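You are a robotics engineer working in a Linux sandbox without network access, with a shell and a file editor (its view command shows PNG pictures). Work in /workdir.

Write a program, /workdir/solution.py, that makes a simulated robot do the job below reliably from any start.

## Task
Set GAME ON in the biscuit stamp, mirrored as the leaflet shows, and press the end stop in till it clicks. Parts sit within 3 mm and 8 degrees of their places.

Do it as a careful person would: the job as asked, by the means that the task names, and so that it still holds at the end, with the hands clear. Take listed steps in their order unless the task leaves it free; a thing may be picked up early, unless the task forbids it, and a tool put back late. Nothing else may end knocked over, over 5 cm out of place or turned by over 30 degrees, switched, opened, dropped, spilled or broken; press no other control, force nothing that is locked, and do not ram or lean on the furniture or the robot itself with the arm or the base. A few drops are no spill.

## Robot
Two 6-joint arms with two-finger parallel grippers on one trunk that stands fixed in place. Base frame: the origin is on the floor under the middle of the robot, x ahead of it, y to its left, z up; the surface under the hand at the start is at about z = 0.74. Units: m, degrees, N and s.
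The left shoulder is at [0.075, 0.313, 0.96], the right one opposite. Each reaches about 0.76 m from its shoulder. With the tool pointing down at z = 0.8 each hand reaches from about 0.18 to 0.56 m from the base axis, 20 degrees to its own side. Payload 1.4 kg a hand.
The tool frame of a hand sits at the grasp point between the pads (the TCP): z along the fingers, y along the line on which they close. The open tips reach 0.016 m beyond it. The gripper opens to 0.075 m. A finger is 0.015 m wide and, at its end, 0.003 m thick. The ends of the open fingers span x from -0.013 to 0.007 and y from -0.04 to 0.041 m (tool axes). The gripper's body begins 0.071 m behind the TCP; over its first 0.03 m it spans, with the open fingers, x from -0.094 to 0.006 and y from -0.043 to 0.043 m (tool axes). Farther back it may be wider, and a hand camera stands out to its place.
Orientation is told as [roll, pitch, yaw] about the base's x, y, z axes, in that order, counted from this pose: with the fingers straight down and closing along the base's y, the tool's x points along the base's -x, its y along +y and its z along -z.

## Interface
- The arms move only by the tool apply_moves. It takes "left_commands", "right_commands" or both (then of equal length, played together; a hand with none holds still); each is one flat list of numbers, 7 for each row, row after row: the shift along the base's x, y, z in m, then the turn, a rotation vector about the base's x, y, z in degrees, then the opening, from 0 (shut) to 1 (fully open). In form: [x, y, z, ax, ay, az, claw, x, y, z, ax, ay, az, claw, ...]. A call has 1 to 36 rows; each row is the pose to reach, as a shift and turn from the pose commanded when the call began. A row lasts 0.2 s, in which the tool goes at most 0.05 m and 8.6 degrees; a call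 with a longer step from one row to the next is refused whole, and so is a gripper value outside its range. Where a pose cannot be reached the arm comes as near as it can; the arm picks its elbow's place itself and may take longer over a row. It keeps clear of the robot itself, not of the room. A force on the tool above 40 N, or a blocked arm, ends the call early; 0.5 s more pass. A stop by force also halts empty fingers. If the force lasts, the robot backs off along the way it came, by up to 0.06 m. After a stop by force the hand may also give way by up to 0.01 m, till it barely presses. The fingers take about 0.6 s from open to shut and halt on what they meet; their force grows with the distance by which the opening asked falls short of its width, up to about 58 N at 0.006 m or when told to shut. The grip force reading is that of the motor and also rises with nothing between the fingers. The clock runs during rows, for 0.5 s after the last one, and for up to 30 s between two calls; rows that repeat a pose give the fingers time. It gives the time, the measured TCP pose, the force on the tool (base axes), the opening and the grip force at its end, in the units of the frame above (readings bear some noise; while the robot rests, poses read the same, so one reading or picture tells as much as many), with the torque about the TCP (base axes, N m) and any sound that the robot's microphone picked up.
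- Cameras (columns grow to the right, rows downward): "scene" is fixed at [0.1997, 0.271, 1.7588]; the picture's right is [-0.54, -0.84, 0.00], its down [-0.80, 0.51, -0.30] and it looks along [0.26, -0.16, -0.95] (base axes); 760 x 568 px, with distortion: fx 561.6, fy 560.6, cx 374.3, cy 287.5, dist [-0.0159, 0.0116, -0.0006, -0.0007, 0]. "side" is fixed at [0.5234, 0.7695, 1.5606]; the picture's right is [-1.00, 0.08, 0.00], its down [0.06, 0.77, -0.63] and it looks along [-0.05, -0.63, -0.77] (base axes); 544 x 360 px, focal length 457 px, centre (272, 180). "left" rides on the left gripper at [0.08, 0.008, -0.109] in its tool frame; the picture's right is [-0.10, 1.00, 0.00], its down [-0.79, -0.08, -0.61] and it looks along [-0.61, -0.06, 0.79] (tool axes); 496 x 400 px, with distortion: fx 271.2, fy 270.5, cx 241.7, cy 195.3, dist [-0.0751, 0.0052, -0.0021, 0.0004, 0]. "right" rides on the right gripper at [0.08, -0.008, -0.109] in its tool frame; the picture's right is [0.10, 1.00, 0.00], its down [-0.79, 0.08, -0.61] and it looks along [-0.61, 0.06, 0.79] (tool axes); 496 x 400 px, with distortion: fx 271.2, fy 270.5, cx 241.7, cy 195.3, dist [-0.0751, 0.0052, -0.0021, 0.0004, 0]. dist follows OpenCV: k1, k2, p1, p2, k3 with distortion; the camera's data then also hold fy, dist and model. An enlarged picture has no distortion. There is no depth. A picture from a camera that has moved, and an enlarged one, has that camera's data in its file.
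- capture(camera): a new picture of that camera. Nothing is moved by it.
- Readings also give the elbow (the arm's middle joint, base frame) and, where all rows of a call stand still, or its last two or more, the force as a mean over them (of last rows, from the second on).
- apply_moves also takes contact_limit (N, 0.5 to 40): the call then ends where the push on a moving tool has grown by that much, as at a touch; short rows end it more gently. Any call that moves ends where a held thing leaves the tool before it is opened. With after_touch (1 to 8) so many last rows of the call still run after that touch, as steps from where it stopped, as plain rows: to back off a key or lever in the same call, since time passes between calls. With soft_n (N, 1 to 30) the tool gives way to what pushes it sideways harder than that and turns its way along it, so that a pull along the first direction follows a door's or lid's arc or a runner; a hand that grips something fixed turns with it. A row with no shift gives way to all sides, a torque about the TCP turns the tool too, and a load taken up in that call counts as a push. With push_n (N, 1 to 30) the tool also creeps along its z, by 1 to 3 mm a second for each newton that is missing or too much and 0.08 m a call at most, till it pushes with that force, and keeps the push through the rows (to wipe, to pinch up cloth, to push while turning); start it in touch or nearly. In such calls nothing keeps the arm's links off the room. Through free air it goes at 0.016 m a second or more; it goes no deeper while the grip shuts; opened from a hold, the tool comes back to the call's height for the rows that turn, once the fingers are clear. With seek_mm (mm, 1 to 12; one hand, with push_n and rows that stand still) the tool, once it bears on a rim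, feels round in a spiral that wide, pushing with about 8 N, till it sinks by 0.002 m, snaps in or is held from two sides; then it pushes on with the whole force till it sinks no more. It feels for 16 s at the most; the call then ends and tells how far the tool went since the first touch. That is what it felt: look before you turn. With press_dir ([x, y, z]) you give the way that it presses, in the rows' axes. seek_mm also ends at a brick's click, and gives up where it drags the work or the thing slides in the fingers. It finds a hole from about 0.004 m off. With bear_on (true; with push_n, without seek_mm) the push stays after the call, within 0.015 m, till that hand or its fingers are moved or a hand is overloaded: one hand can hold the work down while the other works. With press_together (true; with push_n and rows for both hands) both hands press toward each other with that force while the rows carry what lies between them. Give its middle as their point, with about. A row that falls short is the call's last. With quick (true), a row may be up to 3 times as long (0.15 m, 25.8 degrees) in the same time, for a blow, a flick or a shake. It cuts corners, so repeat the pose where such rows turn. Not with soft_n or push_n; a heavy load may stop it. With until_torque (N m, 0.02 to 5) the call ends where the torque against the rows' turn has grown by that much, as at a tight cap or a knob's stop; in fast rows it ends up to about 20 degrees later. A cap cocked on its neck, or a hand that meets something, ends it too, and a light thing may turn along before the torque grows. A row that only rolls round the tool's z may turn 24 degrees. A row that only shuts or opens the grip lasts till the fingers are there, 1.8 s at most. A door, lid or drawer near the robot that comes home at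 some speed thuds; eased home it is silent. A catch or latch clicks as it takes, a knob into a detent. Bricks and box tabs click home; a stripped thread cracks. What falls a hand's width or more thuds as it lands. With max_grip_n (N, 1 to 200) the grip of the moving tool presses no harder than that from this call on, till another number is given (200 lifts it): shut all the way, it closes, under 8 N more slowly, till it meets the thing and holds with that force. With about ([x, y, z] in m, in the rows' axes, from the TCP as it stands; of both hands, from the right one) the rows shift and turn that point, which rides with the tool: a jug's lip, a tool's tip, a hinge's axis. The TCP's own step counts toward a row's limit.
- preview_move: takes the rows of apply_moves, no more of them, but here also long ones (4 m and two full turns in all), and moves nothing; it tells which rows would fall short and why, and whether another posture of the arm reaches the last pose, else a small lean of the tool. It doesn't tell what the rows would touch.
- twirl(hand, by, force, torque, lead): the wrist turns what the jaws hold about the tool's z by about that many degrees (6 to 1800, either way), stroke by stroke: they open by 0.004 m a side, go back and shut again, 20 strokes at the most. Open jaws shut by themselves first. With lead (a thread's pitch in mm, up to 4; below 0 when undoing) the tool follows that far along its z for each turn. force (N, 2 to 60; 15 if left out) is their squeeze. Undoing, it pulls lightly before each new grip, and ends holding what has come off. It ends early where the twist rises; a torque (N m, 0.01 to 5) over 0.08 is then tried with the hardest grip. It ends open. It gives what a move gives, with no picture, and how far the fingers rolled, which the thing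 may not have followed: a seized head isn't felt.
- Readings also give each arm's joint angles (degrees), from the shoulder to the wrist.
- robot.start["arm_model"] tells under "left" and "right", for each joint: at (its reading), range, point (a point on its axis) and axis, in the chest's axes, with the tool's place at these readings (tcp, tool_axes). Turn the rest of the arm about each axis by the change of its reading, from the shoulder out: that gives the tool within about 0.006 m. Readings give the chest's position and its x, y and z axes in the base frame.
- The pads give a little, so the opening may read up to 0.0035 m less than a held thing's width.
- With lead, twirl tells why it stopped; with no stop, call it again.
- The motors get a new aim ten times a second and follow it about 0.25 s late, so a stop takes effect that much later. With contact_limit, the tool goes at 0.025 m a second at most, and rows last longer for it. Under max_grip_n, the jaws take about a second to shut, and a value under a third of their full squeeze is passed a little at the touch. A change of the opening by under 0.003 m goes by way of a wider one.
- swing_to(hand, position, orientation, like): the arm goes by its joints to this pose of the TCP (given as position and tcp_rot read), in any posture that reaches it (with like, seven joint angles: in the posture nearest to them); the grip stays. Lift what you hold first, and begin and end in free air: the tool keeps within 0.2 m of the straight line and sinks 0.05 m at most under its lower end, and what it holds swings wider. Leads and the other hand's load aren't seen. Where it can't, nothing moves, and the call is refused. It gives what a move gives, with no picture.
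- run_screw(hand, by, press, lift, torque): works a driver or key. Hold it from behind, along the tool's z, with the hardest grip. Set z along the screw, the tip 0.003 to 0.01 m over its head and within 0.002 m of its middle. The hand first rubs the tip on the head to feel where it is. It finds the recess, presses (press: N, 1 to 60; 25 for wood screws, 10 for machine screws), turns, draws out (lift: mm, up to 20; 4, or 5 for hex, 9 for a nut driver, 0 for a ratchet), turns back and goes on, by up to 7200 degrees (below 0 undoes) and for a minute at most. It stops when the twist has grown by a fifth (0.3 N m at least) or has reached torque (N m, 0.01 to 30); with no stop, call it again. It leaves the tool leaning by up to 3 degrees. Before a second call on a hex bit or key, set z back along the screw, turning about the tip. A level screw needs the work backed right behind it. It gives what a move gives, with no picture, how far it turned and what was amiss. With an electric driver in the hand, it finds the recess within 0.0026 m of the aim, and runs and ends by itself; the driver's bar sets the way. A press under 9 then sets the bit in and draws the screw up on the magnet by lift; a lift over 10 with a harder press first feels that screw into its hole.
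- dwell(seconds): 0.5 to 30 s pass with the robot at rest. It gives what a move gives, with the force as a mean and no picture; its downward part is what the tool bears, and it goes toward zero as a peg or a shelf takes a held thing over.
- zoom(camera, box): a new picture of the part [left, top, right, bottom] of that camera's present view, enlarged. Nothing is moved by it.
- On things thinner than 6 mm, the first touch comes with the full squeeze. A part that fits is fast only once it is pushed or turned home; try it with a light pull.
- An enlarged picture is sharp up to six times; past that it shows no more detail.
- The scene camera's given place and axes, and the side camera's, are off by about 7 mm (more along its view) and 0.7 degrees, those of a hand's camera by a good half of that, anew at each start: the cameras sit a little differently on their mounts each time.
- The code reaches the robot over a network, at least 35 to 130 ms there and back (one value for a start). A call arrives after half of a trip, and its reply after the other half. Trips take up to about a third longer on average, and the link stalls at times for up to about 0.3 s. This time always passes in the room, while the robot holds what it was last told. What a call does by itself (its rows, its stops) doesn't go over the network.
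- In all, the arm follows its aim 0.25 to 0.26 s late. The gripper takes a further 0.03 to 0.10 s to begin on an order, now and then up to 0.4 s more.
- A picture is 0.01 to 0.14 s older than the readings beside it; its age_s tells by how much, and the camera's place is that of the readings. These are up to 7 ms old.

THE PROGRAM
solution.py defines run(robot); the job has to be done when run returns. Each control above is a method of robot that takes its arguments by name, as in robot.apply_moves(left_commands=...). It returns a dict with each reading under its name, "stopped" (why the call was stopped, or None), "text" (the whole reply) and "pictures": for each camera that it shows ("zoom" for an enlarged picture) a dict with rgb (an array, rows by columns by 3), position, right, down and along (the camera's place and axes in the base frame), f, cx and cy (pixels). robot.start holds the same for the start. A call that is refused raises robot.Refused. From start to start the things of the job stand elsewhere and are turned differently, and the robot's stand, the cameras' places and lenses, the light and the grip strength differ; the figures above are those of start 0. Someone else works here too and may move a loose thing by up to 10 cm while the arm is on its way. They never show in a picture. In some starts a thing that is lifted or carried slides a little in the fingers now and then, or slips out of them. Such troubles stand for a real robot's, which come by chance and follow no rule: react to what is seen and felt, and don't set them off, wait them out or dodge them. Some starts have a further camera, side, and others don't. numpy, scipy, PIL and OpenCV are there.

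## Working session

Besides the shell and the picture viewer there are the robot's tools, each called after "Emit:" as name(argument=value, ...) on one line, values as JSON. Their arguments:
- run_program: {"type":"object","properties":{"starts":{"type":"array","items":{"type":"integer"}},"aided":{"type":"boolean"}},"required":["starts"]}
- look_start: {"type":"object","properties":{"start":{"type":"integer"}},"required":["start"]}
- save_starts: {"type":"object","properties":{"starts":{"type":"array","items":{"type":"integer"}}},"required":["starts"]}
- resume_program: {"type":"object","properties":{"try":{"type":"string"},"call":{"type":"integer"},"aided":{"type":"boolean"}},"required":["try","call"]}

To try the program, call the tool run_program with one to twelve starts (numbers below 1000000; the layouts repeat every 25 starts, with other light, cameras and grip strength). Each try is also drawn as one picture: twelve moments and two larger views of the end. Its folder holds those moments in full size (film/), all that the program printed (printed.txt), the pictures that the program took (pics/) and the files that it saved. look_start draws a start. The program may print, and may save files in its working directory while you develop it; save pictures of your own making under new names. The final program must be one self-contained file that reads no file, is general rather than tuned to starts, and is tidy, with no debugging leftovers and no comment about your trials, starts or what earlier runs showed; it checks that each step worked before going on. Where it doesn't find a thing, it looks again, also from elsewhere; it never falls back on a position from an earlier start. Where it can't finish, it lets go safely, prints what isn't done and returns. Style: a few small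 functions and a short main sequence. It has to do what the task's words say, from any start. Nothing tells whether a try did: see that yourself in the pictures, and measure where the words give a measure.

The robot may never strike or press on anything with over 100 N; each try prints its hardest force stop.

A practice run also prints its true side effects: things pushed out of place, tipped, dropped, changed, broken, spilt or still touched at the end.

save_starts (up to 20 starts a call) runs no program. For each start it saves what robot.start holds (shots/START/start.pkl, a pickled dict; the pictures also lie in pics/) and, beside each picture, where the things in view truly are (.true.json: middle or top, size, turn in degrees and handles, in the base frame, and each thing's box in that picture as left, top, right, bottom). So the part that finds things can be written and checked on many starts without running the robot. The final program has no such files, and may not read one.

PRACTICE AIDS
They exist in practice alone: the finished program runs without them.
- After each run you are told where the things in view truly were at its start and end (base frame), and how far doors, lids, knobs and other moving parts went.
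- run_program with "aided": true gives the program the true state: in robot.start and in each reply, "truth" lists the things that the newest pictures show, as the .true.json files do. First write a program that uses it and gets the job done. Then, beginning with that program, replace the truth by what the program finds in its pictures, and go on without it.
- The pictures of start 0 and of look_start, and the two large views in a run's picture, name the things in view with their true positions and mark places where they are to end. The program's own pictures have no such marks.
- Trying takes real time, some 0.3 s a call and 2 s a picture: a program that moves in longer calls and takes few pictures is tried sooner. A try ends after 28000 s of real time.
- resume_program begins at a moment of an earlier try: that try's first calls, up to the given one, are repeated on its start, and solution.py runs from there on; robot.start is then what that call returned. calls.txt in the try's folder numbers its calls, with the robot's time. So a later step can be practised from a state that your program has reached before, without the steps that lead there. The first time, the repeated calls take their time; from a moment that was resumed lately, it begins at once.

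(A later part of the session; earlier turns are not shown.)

```bash
cd /workdir; cat src/job.py; cat src/dev.py
```

```text
# ---------------------------------------------------------------- the job

class Job:
    def __init__(self, robot):
        self.robot, self.arms = robot, [Arm(robot, hand) for hand in ("left", "right")]
        self.eyes = {arm: Camera(robot, arm.hand, arm) for arm in self.arms}
        self.fixed = [Camera(robot, name) for name in ("scene", "side") if name in robot.start["pictures"]]
        self.stamp = self.tile = self.view = self.holder = self.grasp = None
        self.done, self.tiles, self.blocks, self.shifts, self.jams = [], {}, [], [], 0

    def prepare(self):
        """Calibrates both hand cameras, with the fingertips in front of the table."""
        for arm in self.arms:
            for x, y in ((0.32, 0.2), (0.36, 0.26), (0.34, 0.12), (0.3, 0.3), (0.4, 0.2), (0.28, 0.15)):
                arm.swing((x, y * arm.side, 0.87))
                if self.eyes[arm].calibrate():
                    break
            else:
                raise Setback(f"the {arm.hand} fingertips were not seen")
            arm.park()

    # ------------------------------------------------------------ the table as a whole

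    def shift(self, arm, T):
        """How far an arm's own measure of a place lies from the fixed camera's."""
        known = [(round(norm(place - T[:3, 3]), 2) + (who is not arm), shift)
                 for who, place, shift, sure in reversed(self.shifts) if sure or norm(place - T[:3, 3]) < 0.004]
        return min(known, key=first, default=(0, np.zeros(3)))[1]

    def expected(self, arm, T):
        return pose(T[:3, :3], T[:3, 3] + self.shift(arm, T))

    def confirm(self, arm, T, seen):
        """Compares what a hand's camera sees with what the fixed camera showed."""
        shift = seen[:3, 3] - T[:3, 3]
        sure = norm(shift - self.shift(arm, T)) < 0.025
        self.shifts.append((arm, T[:3, 3], shift, sure))
        if not sure:
            raise Setback("something may have been moved")

    def lookouts(self):
        """The fixed cameras, then the hands' cameras from several places over the table."""
        yield from self.fixed
        for arm in self.arms:
            for x, y in ((0.36, 0.33), (0.36, 0.1), (0.46, 0.15), (0.46, 0.33)):
                arm.line(pose(turn(-10 * DEG * Y) @ DOWN, (x, y * arm.side, 0.88)), stride=0.03)
                yield self.eyes[arm]
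            arm.park()

    def survey(self, name):
        """Finds the stamp, the part in work and what lies around, with the arms drawn back."""
        for arm in self.arms:
            arm.park()
        stamp = None
        for camera in self.lookouts():
            camera.capture()
            seen = find_stamp(camera, self.stamp, self.tiles) if stamp is None or not camera.arm else None
            stamp = stamp if seen is None else seen
            if stamp is not None:
                last = in_stamp(stamp, self.tiles[name]) if name in self.tiles else self.tile
                tile = pose() if self.holder else find_tile(camera, name, stamp, self.tiles, last)
                if tile is not None:
                    break
        else:
            raise Setback("it or the stamp was not found")
        for arm in self.arms:
            arm.park()
        self.stamp, self.tile, self.view = stamp, tile, self.fixed[0].wide
        self.tiles.pop(name, None)
        if in_channel(name, stamp, tile):
            self.tiles[name] = apply(inv(stamp), tile[:3, 3])[0]
        self.blocks = stamp_blocks(stamp, len(self.done)) + loose_blocks(self.view, stamp, tile)
        note("survey", name, stamp, tile, self.blocks)  # dbg

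    def strain(self, arm, T, gap):
        return strain(arm, T, gap, self.blocks, self.shift(arm, T))

    def best_bay(self, arm, name, grasp):
        if grasp.skew or grasp.misses > 1 or grasp.endwise and name == "stop":
            return np.inf, None
        return min(((self.strain(arm, T @ grasp.T, grasp.width + 0.008) + 0.3 * grasp.endwise, T)
                    for T in bay_poses(name, self.stamp)), key=first)

    def plan(self, name):
        """The arm, the grasp and where to take the part: to the bay, or to a spot where it is gripped anew."""
        def ranked(cost, skews=(0,)):
            options = [(cost(arm, grasp), arm, grasp) for arm in self.arms for grasp in grasps(name, skews)]
            return sorted((option for option in options if option[0] < np.inf), key=first)

        def holding(arm, grasp, T):
            return self.strain(arm, T @ grasp.T, grasp.opening) + abs(grasp.skew) / (10 * DEG)

        starts = [(0, self.holder, self.grasp)] if self.holder else ranked(lambda *way: holding(*way, self.tile))
        if not starts or starts[0][0] > 9:
            starts = ranked(lambda *way: holding(*way, self.tile), (-45, -30, -15, 0, 15, 30))
        ends = ranked(lambda arm, grasp: self.best_bay(arm, name, grasp)[0])
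        best = (np.inf,)
        for cost, arm, grasp in starts:
            more, T = self.best_bay(arm, name, grasp)
            best = min(best, (cost + more, arm, grasp, T), key=first)
        if starts and ends and best[0] > starts[0][0] + ends[0][0] + 2:
            for spot, yaw in itertools.product(free_spots(self.view), np.arange(0, 360, 20) * DEG):
                T = pose(turn(yaw * Z), spot)
                onward = 2 + min(cost + holding(arm, grasp, T) for cost, arm, grasp in ends[:8])
                for cost, arm, grasp in starts[:8] if onward + starts[0][0] < best[0] else ():
                    setting = min(holding(arm, grasp, T), 9) if holding(arm, grasp, T) < np.inf else np.inf
                    best = min(best, (cost + onward + 0.3 * setting, arm, grasp, T), key=first)
        if best[0] == np.inf:
            raise Setback("no way was found to take it to the bay")
        note("plan", name, best[0], best[1].hand, best[2].T, best[2].skew, best[3], over_channel(self.stamp, best[3]))  # dbg
        return best[1:]

    # ------------------------------------------------------------ looking from a hand

    def held(self, arm):
        return arm.T @ inv(self.grasp.T)

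    def in_the_way(self, arm, name=None):
        """What hides things from a hand's camera."""
        return [(finger_shape(arm.gap), arm.T)] + ([(SHAPES[name], self.held(arm))] if name else [])

    def see_tile(self, arm, name, T, radius):
        view = self.eyes[arm].zoom(apply(T, CUBE * (radius + 0.02, radius + 0.02, 0.014) + 0.01 * Z))
        fingers, wide = self.in_the_way(arm), radius > 0.02
        _, found = search(view, SHAPES[name], T, radius, np.arange(-12, 13, 4) * DEG * wide, 0.7 * MM, hidden=fingers)
        share, T = max((fit(view, SHAPES[name], start, FIRST_DOUBT if wide else NEXT_DOUBT, fingers, (5, 3, 2, 1.2, 0.8, 0.6))
                        for start in (found, T)), key=first)
        note("see_tile", name, share, T, inv(arm.T) @ T)  # dbg
        if share < 0.4:
            raise Setback("it is not where it was seen")
        return T

    def see_stamp(self, arm, name, stamp, x, radius=0.0):
        """The stamp's pose and the view of it around x. A first look searches within radius."""
        around = CUBE * (0.05 + radius, 0.03 + radius, 0.012) + (min(x, 0.055), 0, 0.025)
        view = self.eyes[arm].zoom(np.vstack([apply(stamp, around), apply(arm.T, CUBE * 0.018 + 0.025 * Z)]))
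        yaws, doubt = (np.arange(-8, 9, 2), FIRST_DOUBT) if radius else (np.arange(-2, 3, 2), NEXT_DOUBT)
        hidden = self.in_the_way(arm, name if self.holder else None)
        share, stamp = track_stamp(view, stamp, radius or 0.014, yaws * DEG, doubt, self.tiles, hidden)
        note("see_stamp", share, stamp)  # dbg
        if share < (0.62 if radius else 0.5):
            raise Setback("the stamp is not where it was seen")
        return stamp, view

    def see_held(self, arm, name, view, behind=()):
        """Checks how the part sits in the fingers."""
        if arm.gap < self.grasp.width - 0.005:
            raise Setback("it has slipped out of the fingers")
        share, T = track_held(view, name, arm.T, self.held(arm), [*self.in_the_way(arm), *behind], bool(behind))
        note("see_held", name, share, inv(arm.T) @ T, difference(inv(arm.T) @ T, inv(self.grasp.T)) / ([MM] * 3 + [DEG] * 3))  # dbg
        self.grasp.T = inv(T) @ arm.T
        if share < 0.22:
            self.grasp.misses += 1
            raise Setback("it has moved in the fingers")

    # ------------------------------------------------------------ the steps

    def pick(self, arm, name, grasp):
        T = self.expected(arm, self.tile)
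        arm.line(raised(T @ grasp.T, HOVER), stride=0.03, opening=grasp.opening / arm.SPAN)
        T = self.see_tile(arm, name, T, 0.04)
        self.confirm(arm, self.tile, T)
        arm.line(raised(T @ grasp.T, 0.02))
        for _ in range(3):
            T = self.see_tile(arm, name, T, 0.01)
            miss = difference(T @ grasp.T, arm.T)
            if norm(miss[:2]) < 0.003 and norm(miss[3:]) < 3 * DEG:
                break
            arm.settle(raised(T @ grasp.T, 0.017), 1.5 * MM, 3 * MM, 1.5 * DEG, tries=3)
        arm.settle(raised(T @ grasp.T, 0.008), 2 * MM, 2 * MM, 2 * DEG, tries=2)
        arm.settle(T @ grasp.T, 2 * MM, 1.2 * MM, 2 * DEG, tries=5)
        at = inv(T) @ arm.T
        note("closing", inv(at), inv(grasp.T))  # dbg
        arm.grip(0, max_grip_n=15)
        note("gap", arm.gap / MM, grasp.width / MM)  # dbg
        if not -0.002 < arm.gap - grasp.width < (0.013 if grasp.skew else 0.0006):
            raise Setback("it was not gripped squarely")
        across = grasp.T[:3, 1]
        grasp.T[:3, 3] = at[:3, 3] - across * (across @ at[:3, 3])
        self.holder, self.grasp = arm, grasp
        self.tiles.pop(name, None)
        arm.line(raised(arm.T, HOVER), stride=0.015)
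        if not grasp.skew:
            self.see_held(arm, name, self.eyes[arm].zoom(apply(self.held(arm), CUBE * 0.025 + 0.01 * Z)))

    def let_go(self, arm):
        arm.grip(arm.gap + 0.013)
        self.holder = None
        arm.line(raised(arm.T, HOVER), stride=0.015)

    def set_down(self, arm, spot):
        T = self.expected(arm, spot) @ self.grasp.T
        arm.line(raised(T, HOVER))
        arm.line(raised(T, 0.012))
        arm.line(raised(T, -0.001), stride=0.003)
        self.tile = spot
        self.let_go(arm)

    def insert(self, arm, name, target):
        """Lowers the held part into the bay, steering it by the hand's camera. Once between the walls it is not lifted."""
        bay, stamp = inv(self.stamp) @ target, self.expected(arm, target) @ inv(target) @ self.stamp
        goal = lambda height: stamp @ pose(bay[:3, :3], (*bay[:2, 3], FLOOR + height)) @ self.grasp.T
        arm.line(goal(0.05))
        stamp, _ = self.see_stamp(arm, name, stamp, 0.07, 0.035)
        self.confirm(arm, target, stamp @ bay)
        self.grasp.misses += 1
        arm.line(goal(0.021))
        height = 0.021
        for _ in range(14):
            stamp, view = self.see_stamp(arm, name, stamp, 0.07)
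            if height > 0.009:
                self.see_held(arm, name, view, [(SHAPES["stamp"], stamp)])
            miss = difference(inv(stamp) @ self.held(arm), bay)
            height = miss[2] + bay[2, 3] - FLOOR
            note("miss", miss / ([MM] * 3 + [DEG] * 3), height / MM)  # dbg
            if height < 0.0042 or height > 0.007 and self.strain(arm, target @ self.grasp.T, arm.gap + 0.008) == np.inf:
                break
            if height > 0.014:
                arm.settle(goal(0.0115), 0.9 * MM, 1.5 * MM, 1.5 * DEG, tries=4)
            elif abs(miss[0]) < 0.0018 and abs(miss[1]) < 0.0011 and norm(miss[3:]) < 3 * DEG:
                for lower in (0.007,) if height > 0.0095 else (0.004, 0.0015):
                    arm.settle(goal(lower), 1 * MM, 1.2 * MM, 2 * DEG, tries=2)
            else:
                arm.settle(goal(0.011 if height > 0.007 else height), 0.7 * MM, 1.5 * MM, 1.5 * DEG, tries=3)
        if height > 0.007:
            raise Setback("it did not go into the bay")
        self.tiles[name] = bay[0, 3]
        self.let_go(arm)

    def come_over(self, arm, name, T):
        """Brings the shut fingers high over a pose at the stamp, and gives the stamp as seen from there."""
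        x = self.tiles[name]
        place = in_stamp(self.stamp, x)
        shift = pose(p=self.shift(arm, place))
        arm.line(raised(shift @ T, 0.045), stride=0.03, opening=0)
        stamp, _ = self.see_stamp(arm, name, shift @ self.stamp, x, 0.035)
        self.confirm(arm, place, in_stamp(stamp, x))
        return stamp

    def slider(self, begin, end):
        """The arm and the tool's orientation for a push along the channel."""
        options = []
        for arm in self.arms:
            for R in leanings(arm, in_stamp(self.stamp, (begin + end) / 2)[:3, 3]):
                slope = pusher(R, self.stamp)[1]
                cost = sum(self.strain(arm, push_pose(R, self.stamp, x), 0) for x in (begin + 0.006, end - 0.002))
                options.append((cost + 2 * (slope / (25 * DEG)) ** 2, arm, R))
        cost, arm, R = min(options, key=first)
        note("slide", cost, arm.hand, R, begin, pusher(R, self.stamp)[1] / DEG)  # dbg
        if cost == np.inf:
            raise Setback("no way was found to slide it")
        return arm, R

    def slide(self, name):
        """Pushes a tile along the channel to its place with the shut fingertips, and stops if the stamp goes along."""
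        begin, end = self.tiles[name], slot(name)
        arm, R = self.slider(begin, end)
        goal = lambda x, height=0.0: raised(push_pose(R, stamp, x), height)
        stamp = self.come_over(arm, name, push_pose(R, self.stamp, begin + 0.006))
        arm.line(goal(begin + 0.006, 0.018))
        stamp = before = self.see_stamp(arm, name, stamp, begin)[0]
        arm.settle(goal(begin + 0.006, 0.014), 1.5 * MM, 3 * MM, 2 * DEG, tries=3)
        arm.settle(goal(begin + 0.006, 0.007), 2 * MM, 2 * MM, 2 * DEG, tries=2)
        arm.settle(goal(begin + 0.006), 2 * MM, 1.2 * MM, 2 * DEG, tries=4)
        entry = max(begin - 0.015, end + 0.006)
        for x in np.linspace(entry, end + 0.006, int(np.ceil((entry - end - 0.006) / 0.04)) + 1):
            arm.line(goal(x), stride=0.005)
            self.tiles[name] = min(x, begin)
            stamp = self.see_stamp(arm, name, stamp, x)[0]
            note("pushed", difference(arm.T, goal(x)) / ([MM] * 3 + [DEG] * 3), arm.force, apply(inv(before), stamp[:3, 3]) / MM)  # dbg
            if apply(inv(before), stamp[:3, 3])[0] < -0.009:
                self.jams += 1
                arm.line(goal(x + 0.006), goal(x + 0.006, HOVER), stride=0.01)
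                raise Setback("it jams in the channel")
        arm.line(goal(end - 0.001), stride=0.004)
        for _ in range(3):
            if difference(goal(end), arm.T)[:3] @ stamp[:3, 0] > -0.3 * MM:
                break
            arm.settle(goal(end - 0.001), 0.6 * MM, 2 * MM, 3 * DEG, tries=1)
        note("pushed home", difference(arm.T, goal(end))[:3] @ stamp[:3, :3] / MM, arm.force)  # dbg
        self.tiles[name] = end
        arm.line(goal(end + 0.005), goal(end + 0.005, HOVER), stride=0.01)

    def press(self, name, forces):
        """Presses a part down with the shut fingertips, harder each time, till a click is heard."""
        x = self.tiles[name]
        cost, arm, R = min(((self.strain(arm, press_pose(R, self.stamp, x), 0) + abs(R[2, 1]), arm, R)
                            for arm in self.arms for R in leanings(arm, self.tile[:3, 3])), key=first)
        note("press", cost, arm.hand, R)  # dbg
        if cost == np.inf:
            raise Setback("no way was found to press it")
        stamp = self.come_over(arm, name, press_pose(R, self.stamp, x))
        arm.line(raised(press_pose(R, stamp, x), 0.015))
        for height in (0.007, 0.004):
            stamp, _ = self.see_stamp(arm, name, stamp, x)
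            arm.settle(raised(press_pose(R, stamp, x), height), 1.5 * MM, 1.5 * MM, 2 * DEG, tries=3)
        for force in forces:
            if not self.clicked():
                arm.press(force)

    def clicked(self):
        return any(arm.heard & {"snap", "click"} for arm in self.arms)

    def advance(self, name):
        """Looks how a part stands and takes the next step with it. Tells whether it is home."""
        self.survey(name)
        note("off", name, difference(inv(self.stamp) @ self.tile, in_stamp(pose(), slot(name))) / ([MM] * 3 + [DEG] * 3))  # dbg
        if name not in self.tiles:
            arm, grasp, target = self.plan(name)
            if not self.holder:
                self.pick(arm, name, grasp)
            for each in self.arms:
                each.heard.clear()
            if over_channel(self.stamp, target):
                self.insert(arm, name, target)
            else:
                self.set_down(arm, target)
        elif name == "stop":
            if self.clicked():
                return True
            self.press(name, (5, 10, 18, 28))
        elif self.tiles[name] < slot(name) + (0.0015 if name == "G" else 0.0025):
            return True
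        elif self.jams:
            self.press(name, (4,))
            self.jams = 0
        else:
            self.slide(name)
        return False

    def recover(self):
        """After a setback, opens a hand that has lost or missed its part."""
        if self.holder and self.holder.gap < 0.012:
            self.holder = self.tile = None
        for arm in self.arms:
            if arm is not self.holder and arm.opening == 0 and arm.gap > 0.005:
                arm.grip(arm.gap + 0.01)

    def set_part(self, name):
        self.tile = None
        for _ in range(14):
            try:
                if self.advance(name):
                    self.tiles[name] = slot(name)
                    return self.done.append(name)
            except (Setback, self.robot.Refused) as setback:
                print(f"{name}: {setback}")
                note("SETBACK", name, str(setback))  # dbg
                self.recover()
        raise Setback(f"{name} could not be set")

    def finish(self):
        """Puts down what is still held and draws both hands back."""
        if self.holder:
            arm, spots = self.holder, free_spots(self.view)
            ways = [pose(turn(yaw * DEG * Z), spot) for spot in spots for yaw in range(0, 360, 20)]
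            self.set_down(arm, min(ways, key=lambda T: self.strain(arm, T @ self.grasp.T, self.grasp.opening)))
        for arm in self.arms:
            arm.park()


def run(robot):
    job = Job(robot)
    for steps in (lambda: [job.prepare()] + [job.set_part(name) for name in ORDER], job.finish):
        try:
            steps()
        except (Setback, robot.Refused) as setback:
            print(setback)
    missing = ORDER[len(job.done):]
    print("Not done: " + ", ".join(missing) if missing else "GAME ON is set and the end stop has clicked in.")


import pickle, time
LOG = []
_run = run


def note(*a):
    LOG.append(("note", a))


class _Proxy:
    def __init__(s, r):
        s.r, s.start, s.Refused, s.n = r, r.start, r.Refused, 0
        LOG.append(("start", 0, {}, s.strip(r.start)))

    def strip(s, rep):
        out = dict(rep)
        out["pictures"] = {c: {k: v for k, v in p.items() if k != "rgb"} for c, p in (rep.get("pictures") or {}).items()}
        return out

    def __getattr__(s, n):
        def f(**k):
            s.n += 1
            rep = getattr(s.r, n)(**k)
            LOG.append((n, s.n, k, s.strip(rep)))
            return rep
        return f


def run(robot):
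    try:
        _run(_Proxy(robot))
    finally:
        pickle.dump(LOG, open("log.pkl", "wb"))
```

```bash
cd /workdir; cat src/plan.py
```

```text
# ---------------------------------------------------------------- choosing grasps

HOVER, LIFTED = 0.055, 0.010
FINGER_POINTS = np.vstack([TIP] + [TIP[[0, 1, 3, 4]] * (1 - k) + TIP[5:] * k for k in (0.2, 0.4, 0.7)]
                          + [SHANK[:4] * (1 - k) + SHANK[4:] * k for k in (0.2, 0.5)]) * MM
LATTICE = np.array(list(itertools.product((-1, 0, 1), repeat=3)))
BODY_POINTS = np.vstack([LATTICE * (22, 28, 22) + (80, 0, -109), LATTICE * (52, 46, 15) + (-44, 0, -84),
                         LATTICE * (52, 75, 25) + (-44, 0, -126)]) * MM


def hand_points(gap):
    finger = FINGER_POINTS + gap / 2 * Y
    return np.vstack([finger, finger * (1, -1, 1), BODY_POINTS])


def stamp_blocks(stamp, count):
    """The stamp with so many tiles in it, as blocks: a pose, half sizes, a height and a rounding."""
    row = in_stamp(stamp, -0.084 + 0.01 * count)
    return [(stamp, (0.089, 0.021), WALL, 0), (stamp, (0.1, 0.026), 0.014, 0),
            (in_stamp(stamp, -0.0865), (0.0025, 0.021), 0.015, 0), (row, (0.01 * count, 0.011), 0.021 if count else 0, 0)]


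def loose_blocks(view, stamp, tile):
    """The other tiles on the table, as round blocks."""
    places = [place for paint in (*ORDER, "teal", "wood") for place in blobs(view, paint)[:3]]
    return [(pose(p=place), (0, 0), 0.025, 0.017) for place in places
            if norm(place[:2] - tile[:2, 3]) > 0.02 and np.any(np.abs(apply(inv(stamp), place)[:2]) > (0.115, 0.042))]


def clearance(points, blocks):
    least = points[:, 2].min() - TABLE
    for T, half, height, rounding in blocks:
        p = apply(inv(T), points)
        beside = np.linalg.norm(np.maximum(np.abs(p[:, :2]) - half, 0), axis=1) - rounding
        least = min(least, np.maximum(beside, p[:, 2] - height).min())
    return least


def strain(arm, T, gap, blocks, shift):
    """How awkward a tool pose is, by tilt, joint limits and nearness to things; inf where it won't do."""
    joints = [arm.inverse(moved(T, np.r_[shift + height * Z, 0, 0, 0]), 2 * DEG) for height in (0, HOVER)]
    if joints[0] is None or joints[1] is None or T[1, 3] * arm.side < -0.17:
        return np.inf
    room = np.minimum(joints - arm.LOW, arm.HIGH - joints).min(0)
    points = apply(T, hand_points(gap))
    free = clearance(points, [block for block in blocks if norm(block[0][:3, 3] - T[:3, 3]) < 0.3])
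    ahead = np.max(points[:, 0] - 0.45 * (points[:, 2] - TABLE)) - max(0.61, T[0, 3] + 0.015)
    aside = np.abs(points[:, 1]).max() - max(0.45, abs(T[1, 3]) + 0.06)
    if free < 0.0015 or ahead > 0.01:
        return np.inf
    tilt = np.arccos(min(-T[2, 2], 1))
    return ((tilt / (30 * DEG)) ** 2 + 5 * ramp(tilt, 33 * DEG, 50 * DEG) + 3 * np.sum(ramp(room, 25 * DEG, 0) ** 2)
            + ramp(free, 0.008, 0) ** 2 + 3 * ramp(ahead, -0.01, 0.01) + 5 * ramp(aside, 0, 0.04))


class Grasp:
    """A hold on two sides of a tile: the tool's pose in the tile's frame, and the width between the pads."""

    def __init__(self, name, quarter, tilt, skew=0.0):
        R = turn((quarter * np.pi / 2 + skew) * Z) @ turn(-tilt * Y) @ DOWN
        pad = R @ (0.001, 0, 0.011)
        self.T = pose(R, (-pad[0], -pad[1], LIFTED - (TIP @ R[2]).min() * MM))
        self.endwise, self.skew, self.misses = quarter % 2 == 1, skew, 0
        self.width = ((0.0178, 0.024) if name == "stop" else (0.022, 0.02))[quarter % 2]
        self.opening = self.width + 0.014 + 0.02 * abs(np.sin(skew))


def grasps(name, skews):
    return [Grasp(name, quarter, tilt * DEG, skew * DEG)
            for quarter in range(4) for tilt in range(-15, 51, 5) for skew in skews]


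def bay_poses(name, stamp):
    """The poses in which a part may go into the bay."""
    T = in_stamp(stamp, 0.0712, 0.003) if name == "stop" else in_stamp(stamp, 0.0703, 0.001)
    return [T, T @ pose(turn(np.pi * Z))] if name in SYMMETRIC else [T]


def free_spots(view):
    """Bare places of the table, in easy reach of both arms."""
    rgb = view.sample(view.project(GRID - 0.014 * Z))
    bare = (view.likeness(rgb, "table") + view.likeness(rgb, "wood") > 0.5).astype(np.uint8)
    room = cv2.distanceTransform(cv2.medianBlur(bare, 3), cv2.DIST_L2, 3)[::5, ::5].ravel() * 0.002
    places = GRID[::5, ::5].reshape(-1, 3) - 0.014 * Z
    rank = np.linalg.norm(places[:, :2] - (0.35, 0), axis=1) - 2 * np.minimum(room, 0.06)
    spots = []
    for place in places[np.argsort(np.where((room > 0.03) & (places[:, 0] > 0.29), rank, np.inf))[:600]]:
        if all(norm(place - other) > 0.08 for other in spots):
            spots.append(place)
    return spots[:6]


def pusher(R, stamp):
    """For shut fingers turned by R: the TCP's offset from the middle of the pushed tile's rear foot edge,
    and the slope of the finger where it meets the tile."""
    tips = np.vstack([TIP, TIP * (1, -1, 1)]) * MM @ (stamp[:3, :3].T @ R).T
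    lift = 0.0105 - tips[:, 2].min()
    shares = np.linspace(0, 1, 41)[:, None, None, None]
    points = (tips[:, None] * shares + tips[None] * (1 - shares)).reshape(-1, 3) + lift * Z
    low, high = (points[points[:, 2] < top] for top in (0.015, 0.018))
    touching = high[high[:, 0] < high[:, 0].min() + 0.3 * MM]
    offset = np.array([-high[:, 0].min(), -touching[:, 1].mean(), lift])
    return offset, np.arctan2(low[:, 0].min() - high[:, 0].min(), 0.003)


def push_pose(R, stamp, x):
    """The pose in which shut fingers turned by R touch the back of a tile at x in the channel."""
    return pose(R, apply(stamp, pusher(R, stamp)[0] + (x + 0.01, 0, FLOOR)))


def press_pose(R, stamp, x):
    """The pose in which shut fingers turned by R touch the top of a part at x in the channel."""
    tips = np.vstack([TIP, TIP * (1, -1, 1)]) * MM @ R.T
    lowest = tips[tips[:, 2] < tips[:, 2].min() + 1 * MM]
    return pose(R, in_stamp(stamp, x, 0.021)[:3, 3] - lowest.mean(0))


def leanings(arm, place):
    """Tool orientations that lean away from an arm's base, with any roll."""
    heading = np.arctan2(*(place - arm.base)[1::-1])
    return [turn(heading * Z) @ turn(-tilt * DEG * Y) @ turn(roll * DEG * Z) @ DOWN
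            for tilt in range(0, 56, 5) for roll in range(-90, 91, 15)]
```

```bash
cd /workdir; cat src/vis.py
```

```text
# ---------------------------------------------------------------- shapes (in mm)

class Part:
    """A convex piece of one paint."""

    def __init__(self, corners, paint):
        hull = ConvexHull(np.array(corners, float) * MM)
        self.corners, self.paint = hull.points[hull.vertices], paint
        self.planes = np.unique(hull.equations.round(7), axis=0)
        edges = [hull.points[np.delete(facet, k)] for i, facet in enumerate(hull.simplices)
                 for k, other in enumerate(hull.neighbors[i])
                 if other > i and hull.equations[i, :3] @ hull.equations[other, :3] < 0.99]
        counts = [int(norm(b - a) / (2 * MM if norm(b - a) > 0.05 else 0.8 * MM)) for a, b in edges]
        self.marks = np.array([(a + (b - a) * (i + 0.5) / count, (b - a) / norm(b - a))
                               for (a, b), count in zip(edges, counts) for i in range(count)])

    def hit(self, origin, rays):
        """Distances along the rays to this piece (inf at a miss) and how much it faces up there."""
        slope = self.planes[:, :3] @ rays.T + 1e-12
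        reach = -(self.planes[:, :3] @ origin + self.planes[:, 3])[:, None] / slope
        entry = np.where(slope < 0, reach, -np.inf)
        near, far = entry.max(0), np.where(slope > 0, reach, np.inf).min(0)
        return np.where((near <= far) & (near > 0), near, np.inf), self.planes[entry.argmax(0), 2]


def box(xs, ys, zs, paint, bevel=0.0):
    corners = np.array(list(itertools.product(xs, ys, zs)), float)
    inward = np.sign(corners.mean(0) - corners) * bevel
    return Part(np.vstack([corners + inward * (1 - axis) for axis in (X, Y, Z)]), paint)


def prism(outline, span, axis, paint):
    return Part([np.insert(np.array(corner, float), axis, end) for corner in outline for end in span], paint)


GLYPHS = {"N": "10001 11001 11001 10101 10011 10011 10001", "O": "01110 10001 10001 10001 10001 10001 01110",
          "E": "11111 10000 10000 11110 10000 10000 11111", "M": "10001 11011 10101 10101 10001 10001 10001",
          "A": "01110 10001 10001 11111 10001 10001 10001", "G": "01110 10001 10000 10111 10001 10001 01111"}


def tile_shape(name):
    """A tile or the end stop; a letter is mirrored, with its head toward y."""
    if name == "stop":
        return [box((-12, 12), (-15, 15), (0, 7), name, 1), box((-12, 12), (-8.9, 8.9), (5, 18), name, 1)]
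    foot = [(a * x, b * y) for a in (-1, 1) for b in (-1, 1) for x, y in ((10, 13.8), (8.8, 15))]
    parts = [prism(foot, (0, 2.6), 2, name), box((-10, 10), (-11, 11), (2.6, 18), name, 0.5)]
    for row, dots in enumerate(GLYPHS.get(name, "").split()):
        for run in re.finditer("1+", dots):
            parts.append(box((2.5 - np.array(run.span())) * 3, (np.array([3.5, 2.5]) - row) * 2.71, (18, 21), "letter"))
    return parts


def stamp_shape():
    """The stamp, with its bay toward x."""
    parts = [box((-100, 100), (-26, 26), (0, 14), "wood", 1.5), box((-89, 89), (-20.65, 20.65), (14, 17), "white"),
             prism([(84, 17), (89, 17), (89, 24.4), (85.8, 24.4), (84, 22.6)], (-20.65, 20.65), 1, "white")]
    for s in (-1, 1):
        bay_wall = np.array([(15.7, 17), (20.65, 17), (20.65, 24.4), (17.5, 24.4), (15.7, 22.6)]) * (s, 1)
        lip = np.array([(-84, 15.7), (57.8, 15.7), (57.8, 13.05), (53.8, 11.55), (-84, 11.55)]) * (1, s)
        parts += [box((-84, 57.8), (s * 15.7, s * 20.65), (17, 24.4), "white"),
                  prism(bay_wall, (57.8, 84), 0, "white"), prism(lip, (21.5, 24.4), 2, "white")]
    return parts + [box((-89, -84), (-20.65, 20.65), (17, 32), "white")]


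TIP = np.array([(6, 0, 16), (6, 2.3, 16), (6, 2.9, 15.4), (-4.7, 0, 16), (-4.7, 2.3, 16),
                (6, 0, -4), (6, 6.3, -4), (-25.3, 0, -4), (-25.3, 2, -4)])
SHANK = np.vstack([TIP[5:], [(6, 0, -50), (6, 24, -50), (-66, 0, -50), (-66, 6, -50)]])


def finger_shape(gap, pieces=(TIP, SHANK)):
    return [Part((piece + gap / MM / 2 * Y) * (1, s, 1), "finger") for piece in pieces for s in (-1, 1)]


ORDER = ("N", "O", "blank", "E", "M", "A", "G", "stop")
SHAPES = {name: tile_shape(name) for name in ORDER} | {"stamp": stamp_shape()}


# ---------------------------------------------------------------- pictures

HUES = {"N": (0.31, -0.5), "O": (-0.47, -0.42), "E": (-0.65, 0.75), "M": (0.78, -0.3), "A": (0.67, 1.15),
        "G": (1.08, 0.2), "stop": (0.21, 1.35), "teal": (-0.9, 0.05), "wood": (0.4, 0.45),
        "table": (0.18, 0.39), "white": (0.02, 0.09)}
DARK = ("blank", "finger")


def hue(rgb):
    """The ratios of red to green and of green to blue, for colours measured against the table's brightness."""
    logs = np.log(np.maximum(rgb, 0) + 0.04)
    return logs[..., :2] - logs[..., 1:]


def ramp(value, low, high):
    return np.clip((value - low) / (high - low), 0, 1)


def fill(image, pixels, value):
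    cv2.fillConvexPoly(image, cv2.convexHull((pixels * 16).astype(np.int32)), value, shift=4)


class View:
    """A picture without distortion, scaled to the table's brightness, and the place of its camera."""

    def __init__(self, picture, T=None, wide=None):
        rgb, self.f, self.centre = picture["rgb"], picture["f"], np.array([picture["cx"], picture["cy"]]) - 0.5
        axes = np.array([picture[key] for key in ("right", "down", "along")]).T
        self.T = pose(turn(turn_vector(axes)), picture["position"]) if T is None else T
        if "dist" in picture:
            lens = lambda fy: np.array([[self.f, 0, self.centre[0]], [0, fy, self.centre[1]], [0, 0, 1]])
            rgb = cv2.undistort(rgb, lens(picture["fy"]), np.array(picture["dist"], float), None, lens(self.f))
        rgb = cv2.GaussianBlur(rgb.astype(np.float32), (0, 0), 0.6)
        sample = rgb[::4, ::4].reshape(-1, 3)
        tints = hue(sample / max(np.percentile(sample, 70), 1)) - HUES["table"]
        table = np.linalg.norm(tints, axis=1) < 0.16
        if table.mean() > 0.1:
            self.cast, self.light = np.median(tints[table], axis=0), np.median(sample[table].mean(1))
        else:
            self.cast, self.light = (wide.cast, wide.light) if wide else (np.zeros(2), max(np.median(sample), 1))
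        self.rgb = rgb / np.float32(self.light)

    def project(self, points):
        p = apply(inv(self.T), points)
        return self.centre + self.f * p[..., :2] / np.maximum(p[..., 2:], 0.02)

    def rays(self, pixels):
        flat = (np.asarray(pixels) - self.centre) / self.f
        return np.concatenate([flat, np.ones_like(flat[..., :1])], -1) @ self.T[:3, :3].T

    def on_level(self, points, height):
        """Where these points seem to lie on a level plane."""
        eye = self.T[:3, 3]
        return eye + (points - eye) * (height - eye[2]) / np.minimum(points[..., 2:] - eye[2], -MM)

    def sample(self, pixels, hidden=()):
        """The colours at these pixels; nan outside the picture and behind the hidden shapes."""
        rgb, pixels = self.rgb.copy() if hidden else self.rgb, pixels.astype(np.float32)
        for part, T in placed(hidden):
            fill(rgb, self.project(apply(T, part.corners)), (np.nan,) * 3)
        return cv2.remap(rgb, pixels[..., 0], pixels[..., 1], cv2.INTER_LINEAR, borderValue=(np.nan,) * 3)

    def likeness(self, rgb, paint, lit=True):
        """From 0 to 1, how much these colours look like a paint."""
        shade, tint = rgb.mean(-1), hue(rgb) - self.cast
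        if paint in DARK:
            return np.nan_to_num(ramp(shade, 0.68, 0.36) * ramp(np.linalg.norm(tint - (0.05, 0.1), axis=-1), 0.5, 0.35))
        paint = "white" if paint == "letter" else paint
        away = {}
        for name, value in HUES.items():
            strength = np.clip(tint @ value / np.dot(value, value), 0.7 if name in ORDER else 1, 1.15)
            away[name] = np.linalg.norm(tint - strength[..., None] * value, axis=-1)
        lead = away.pop(paint) - np.min(list(away.values()), axis=0)
        bright = ramp(shade, 0.45, 0.7) if paint == "white" and lit else 1
        return np.nan_to_num(ramp(lead, 0.08, -0.08) * bright)


# ---------------------------------------------------------------- fitting shapes to pictures

def placed(shapes):
    return [(part, T) for parts, T in shapes for part in parts]


def search(view, parts, T, radius, yaws, grain, riders=(), hidden=()):
    """The best match near T of a shape and of what rides on it, by painted areas as seen on a level plane."""
    pieces = [(part.paint, apply(at, part.corners)) for part, at in placed([(parts, pose()), *riders])]
    corners = np.vstack([part.corners for part in parts])
    size, level = np.linalg.norm(corners[:, :2], axis=1).max(), T[2, 3] + 0.7 * corners[:, 2].max()
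    slant = norm((view.T[:3, 3] - T[:3, 3])[:2]) / (view.T[2, 3] - level)
    half, slack = int((size + 0.006 + 0.016 * min(abs(slant), 3)) / grain), int(radius / grain)
    steps = np.arange(-half - slack, half + slack + 1) * grain
    grid = np.stack([*np.meshgrid(T[0, 3] + steps, T[1, 3] + steps), np.full((len(steps),) * 2, level)], -1)
    rgb = view.sample(view.project(grid), hidden)
    paints = list(dict.fromkeys(paint for paint, _ in pieces))
    masks = [view.likeness(rgb, paint).astype(np.float32) for paint in paints]
    weights = np.array([1 if any(part.paint == paint for part in parts) else 0.5 for paint in paints])
    shown = np.isfinite(rgb[..., 0]).astype(np.float32)

    def mean_over(mask, area):
        total = lambda image: cv2.matchTemplate(image, area.astype(np.float32), cv2.TM_CCORR)
        return total(mask) / np.maximum(area.sum() if shown.all() else total(shown), 0.4 * area.sum() + 1)

    best = (-np.inf, T)
    for yaw in yaws:
        turned = moved(T, np.r_[0, 0, 0, yaw * Z])
        drawn, score = np.zeros((2 * half + 1,) * 2, np.uint8), 0
        for paint, points in pieces:
            fill(drawn, (view.on_level(apply(turned, points), level) - T[:3, 3])[:, :2] / grain + half, paints.index(paint) + 1)
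        for k, mask in enumerate(masks):
            inside = drawn == k + 1
            near = cv2.distanceTransform((~inside).astype(np.uint8), cv2.DIST_L2, 3) * grain < 0.002 + 0.06 * size
            outside = (drawn > 0 if paints[k] == "letter" else near) & ~inside
            score = score + (mean_over(mask, inside) - mean_over(mask, outside)) * weights[k] / weights.sum()
        _, top, _, at = cv2.minMaxLoc(score.astype(np.float32))
        if top > best[0]:
            best = (top, moved(turned, np.r_[(np.array(at) - slack) * grain, 0, 0, 0, 0]))
    return best


def first_hits(view, pieces, pixels):
    """For each pixel: how far off the first piece is, which one it is (-1 for none), and how much it faces up."""
    rays, count = view.rays(pixels), len(pixels)
    ranges, which, up = np.full(count, 9.0), np.full(count, -1), np.zeros(count)
    for k, (part, T) in enumerate(pieces):
        outline = view.project(apply(T, part.corners))
        near = np.flatnonzero(np.all((pixels > outline.min(0) - 1) & (pixels < outline.max(0) + 1), axis=1))
        distance, facing = part.hit(apply(inv(T), view.T[:3, 3]), rays[near] @ T[:3, :3])
        closer = distance < ranges[near]
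        ranges[near[closer]], which[near[closer]], up[near[closer]] = distance[closer], k, facing[closer]
    return ranges, which, up


def visible_edges(view, parts, T, others):
    """Points on the visible edges of a shape's main paint, the ways out across them, and which ones are inner edges."""
    main = next(part.paint for part in parts if part.paint != "wood")
    points, along = np.vstack([part.marks for part in parts if part.paint != "wood"]).transpose(1, 0, 2)
    pixels = view.project(apply(T, points))
    across = (view.project(apply(T, points + along * MM)) - pixels)[:, ::-1] * (1, -1)
    across /= np.linalg.norm(across, axis=1)[:, None] + 1e-9
    depth = apply(inv(view.T) @ T, points)[:, 2]
    aside = across * (0.03 * MM * view.f / depth)[:, None]
    hits = first_hits(view, placed([(parts, T), *others]), np.vstack([pixels - aside, pixels + aside, pixels]))
    ranges, which, up = (values.reshape(3, -1) for values in hits)
    hidden = (which >= len(parts)) & ((ranges < depth + 1 * MM) | (main == "white"))
    inside = np.all((pixels > 3) & (pixels < np.array(view.rgb.shape[1::-1]) - 4), axis=1) & (depth > 0.03)
    seen = inside & (ranges[2] > depth - 0.02 * MM) & ~hidden[0] & ~hidden[1]
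    a, b, _ = np.isin(which, [k for k, part in enumerate(parts) if part.paint == main])
    jump = np.abs(ranges[0] - ranges[1]) > 2 * MM
    top_a = np.where(jump, ranges[0] < ranges[1], up[0] > up[1])
    inner = a & b & (main == "white") & (jump | (np.abs(up[0] - up[1]) > 0.5)) & (np.where(top_a, up[0], up[1]) > 0.99)
    keep, flip = seen & ((a != b) | inner), np.where(inner, ~top_a, b)
    return points[keep], np.where(flip[:, None], -across, across)[keep], inner[keep], main


def edge_offsets(view, pixels, across, inner, paint, reach):
    """How far across each point the picture's edge lies, in pixels, and how clear it is."""
    steps = np.arange(-reach - 3, reach + 4)
    sideways = across[:, ::-1] * (1, -1)
    lines = pixels[:, None] + steps[:, None] * across[:, None]
    rgb = sum(view.sample(lines + k * sideways[:, None]) for k in (-1, 0, 1)) / 3
    like, shade = view.likeness(rgb, paint), np.nan_to_num(rgb.mean(2))
    change = np.nan_to_num(rgb[:, 2:-4] - rgb[:, 4:-2])
    if paint in DARK:
        gate = ramp(like[:, :-6], 0, 0.6) * ramp(shade[:, 6:] / (shade[:, :-6] + 0.02), 1.1, 1.5) * ramp(shade[:, 6:], 0.34, 0.46)
    else:
        either = view.likeness(rgb, paint, lit=False) if paint == "white" else like
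        gate = np.where(inner[:, None], like[:, :-6] * either[:, 6:] * (change.sum(2) > 0),
                        np.clip(either[:, :-6] - like[:, 6:], 0, 1))
    strength = np.linalg.norm(change, axis=2)
    peak = np.zeros_like(gate, bool)
    peak[:, 1:-1] = (strength[:, 1:-1] >= strength[:, :-2]) & (strength[:, 1:-1] > strength[:, 2:])
    contrast = np.minimum(strength / (0.2 + 0.8 * shade[:, 3:-3]), 0.5)
    score = peak * gate * contrast * np.exp(-0.7 * (steps[3:-3] / reach) ** 2)
    k, every = np.clip(score.argmax(1), 1, 2 * reach - 1), np.arange(len(pixels))
    left, middle, right = (strength[every, k + i] for i in (-1, 0, 1))
    fraction = np.clip(0.5 * (right - left) / np.maximum(2 * middle - left - right, 1e-6), -0.5, 0.5)
    return k - reach + fraction, ramp(score[every, k], 0.04, 0.15)


def fit(view, parts, T, doubt, others=(), reaches=(3, 2, 1.2, 0.8, 0.6), prior=None):
    """Refines a pose by the shape's edges; doubt is its spread beforehand, reaches are how far to look, in mm.
    Gives the share of the edges met, taken for the direction in which it is worst, and the pose."""
    prior = T if prior is None else prior
    known = np.diag(1 / np.square(doubt)) if np.ndim(doubt) == 1 else np.linalg.inv(doubt)
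    for reach in reaches:
        points, across, inner, paint = visible_edges(view, parts, T, others)
        if len(points) < 12:
            return 0.0, prior
        scale = view.f / np.median(apply(inv(view.T) @ T, points)[:, 2]) * MM
        begin = view.project(apply(T, points))
        offset, clear = edge_offsets(view, begin, across, inner, paint, max(3, int(round(reach * scale))))
        clear *= ~inner | (reach < 2.5)
        measure = lambda at: np.sum((view.project(apply(at, points)) - begin) * across, axis=1)
        J = np.stack([measure(moved(T, step * 1e-5)) / 1e-5 for step in np.eye(6)], 1)
        floor = max(0.4, 0.12 * scale)
        for width in np.geomspace(max(reach * scale, 2 * floor), max(0.25 * reach * scale, floor), 6):
            miss = offset - measure(T)
            weight = clear / (1 + (miss / width) ** 2) ** 2 / (4 * floor) ** 2
            information = known + J.T @ (J * weight[:, None])
            T = moved(T, np.linalg.solve(information, J.T @ (weight * miss) + known @ difference(prior, T)))
    met = (np.abs(offset - measure(T)) < 3 * floor) & (clear > 0.2)
    ways = J[:, :2] / (np.linalg.norm(J[:, :2], axis=1)[:, None] + 1e-9) * np.where(inner, 0.4, 1)[:, None]
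    shares = eigvalsh(ways.T @ (ways * met[:, None]) + 4 * met.mean() * np.eye(2), ways.T @ ways + 4 * np.eye(2))
    return shares[0], T
```

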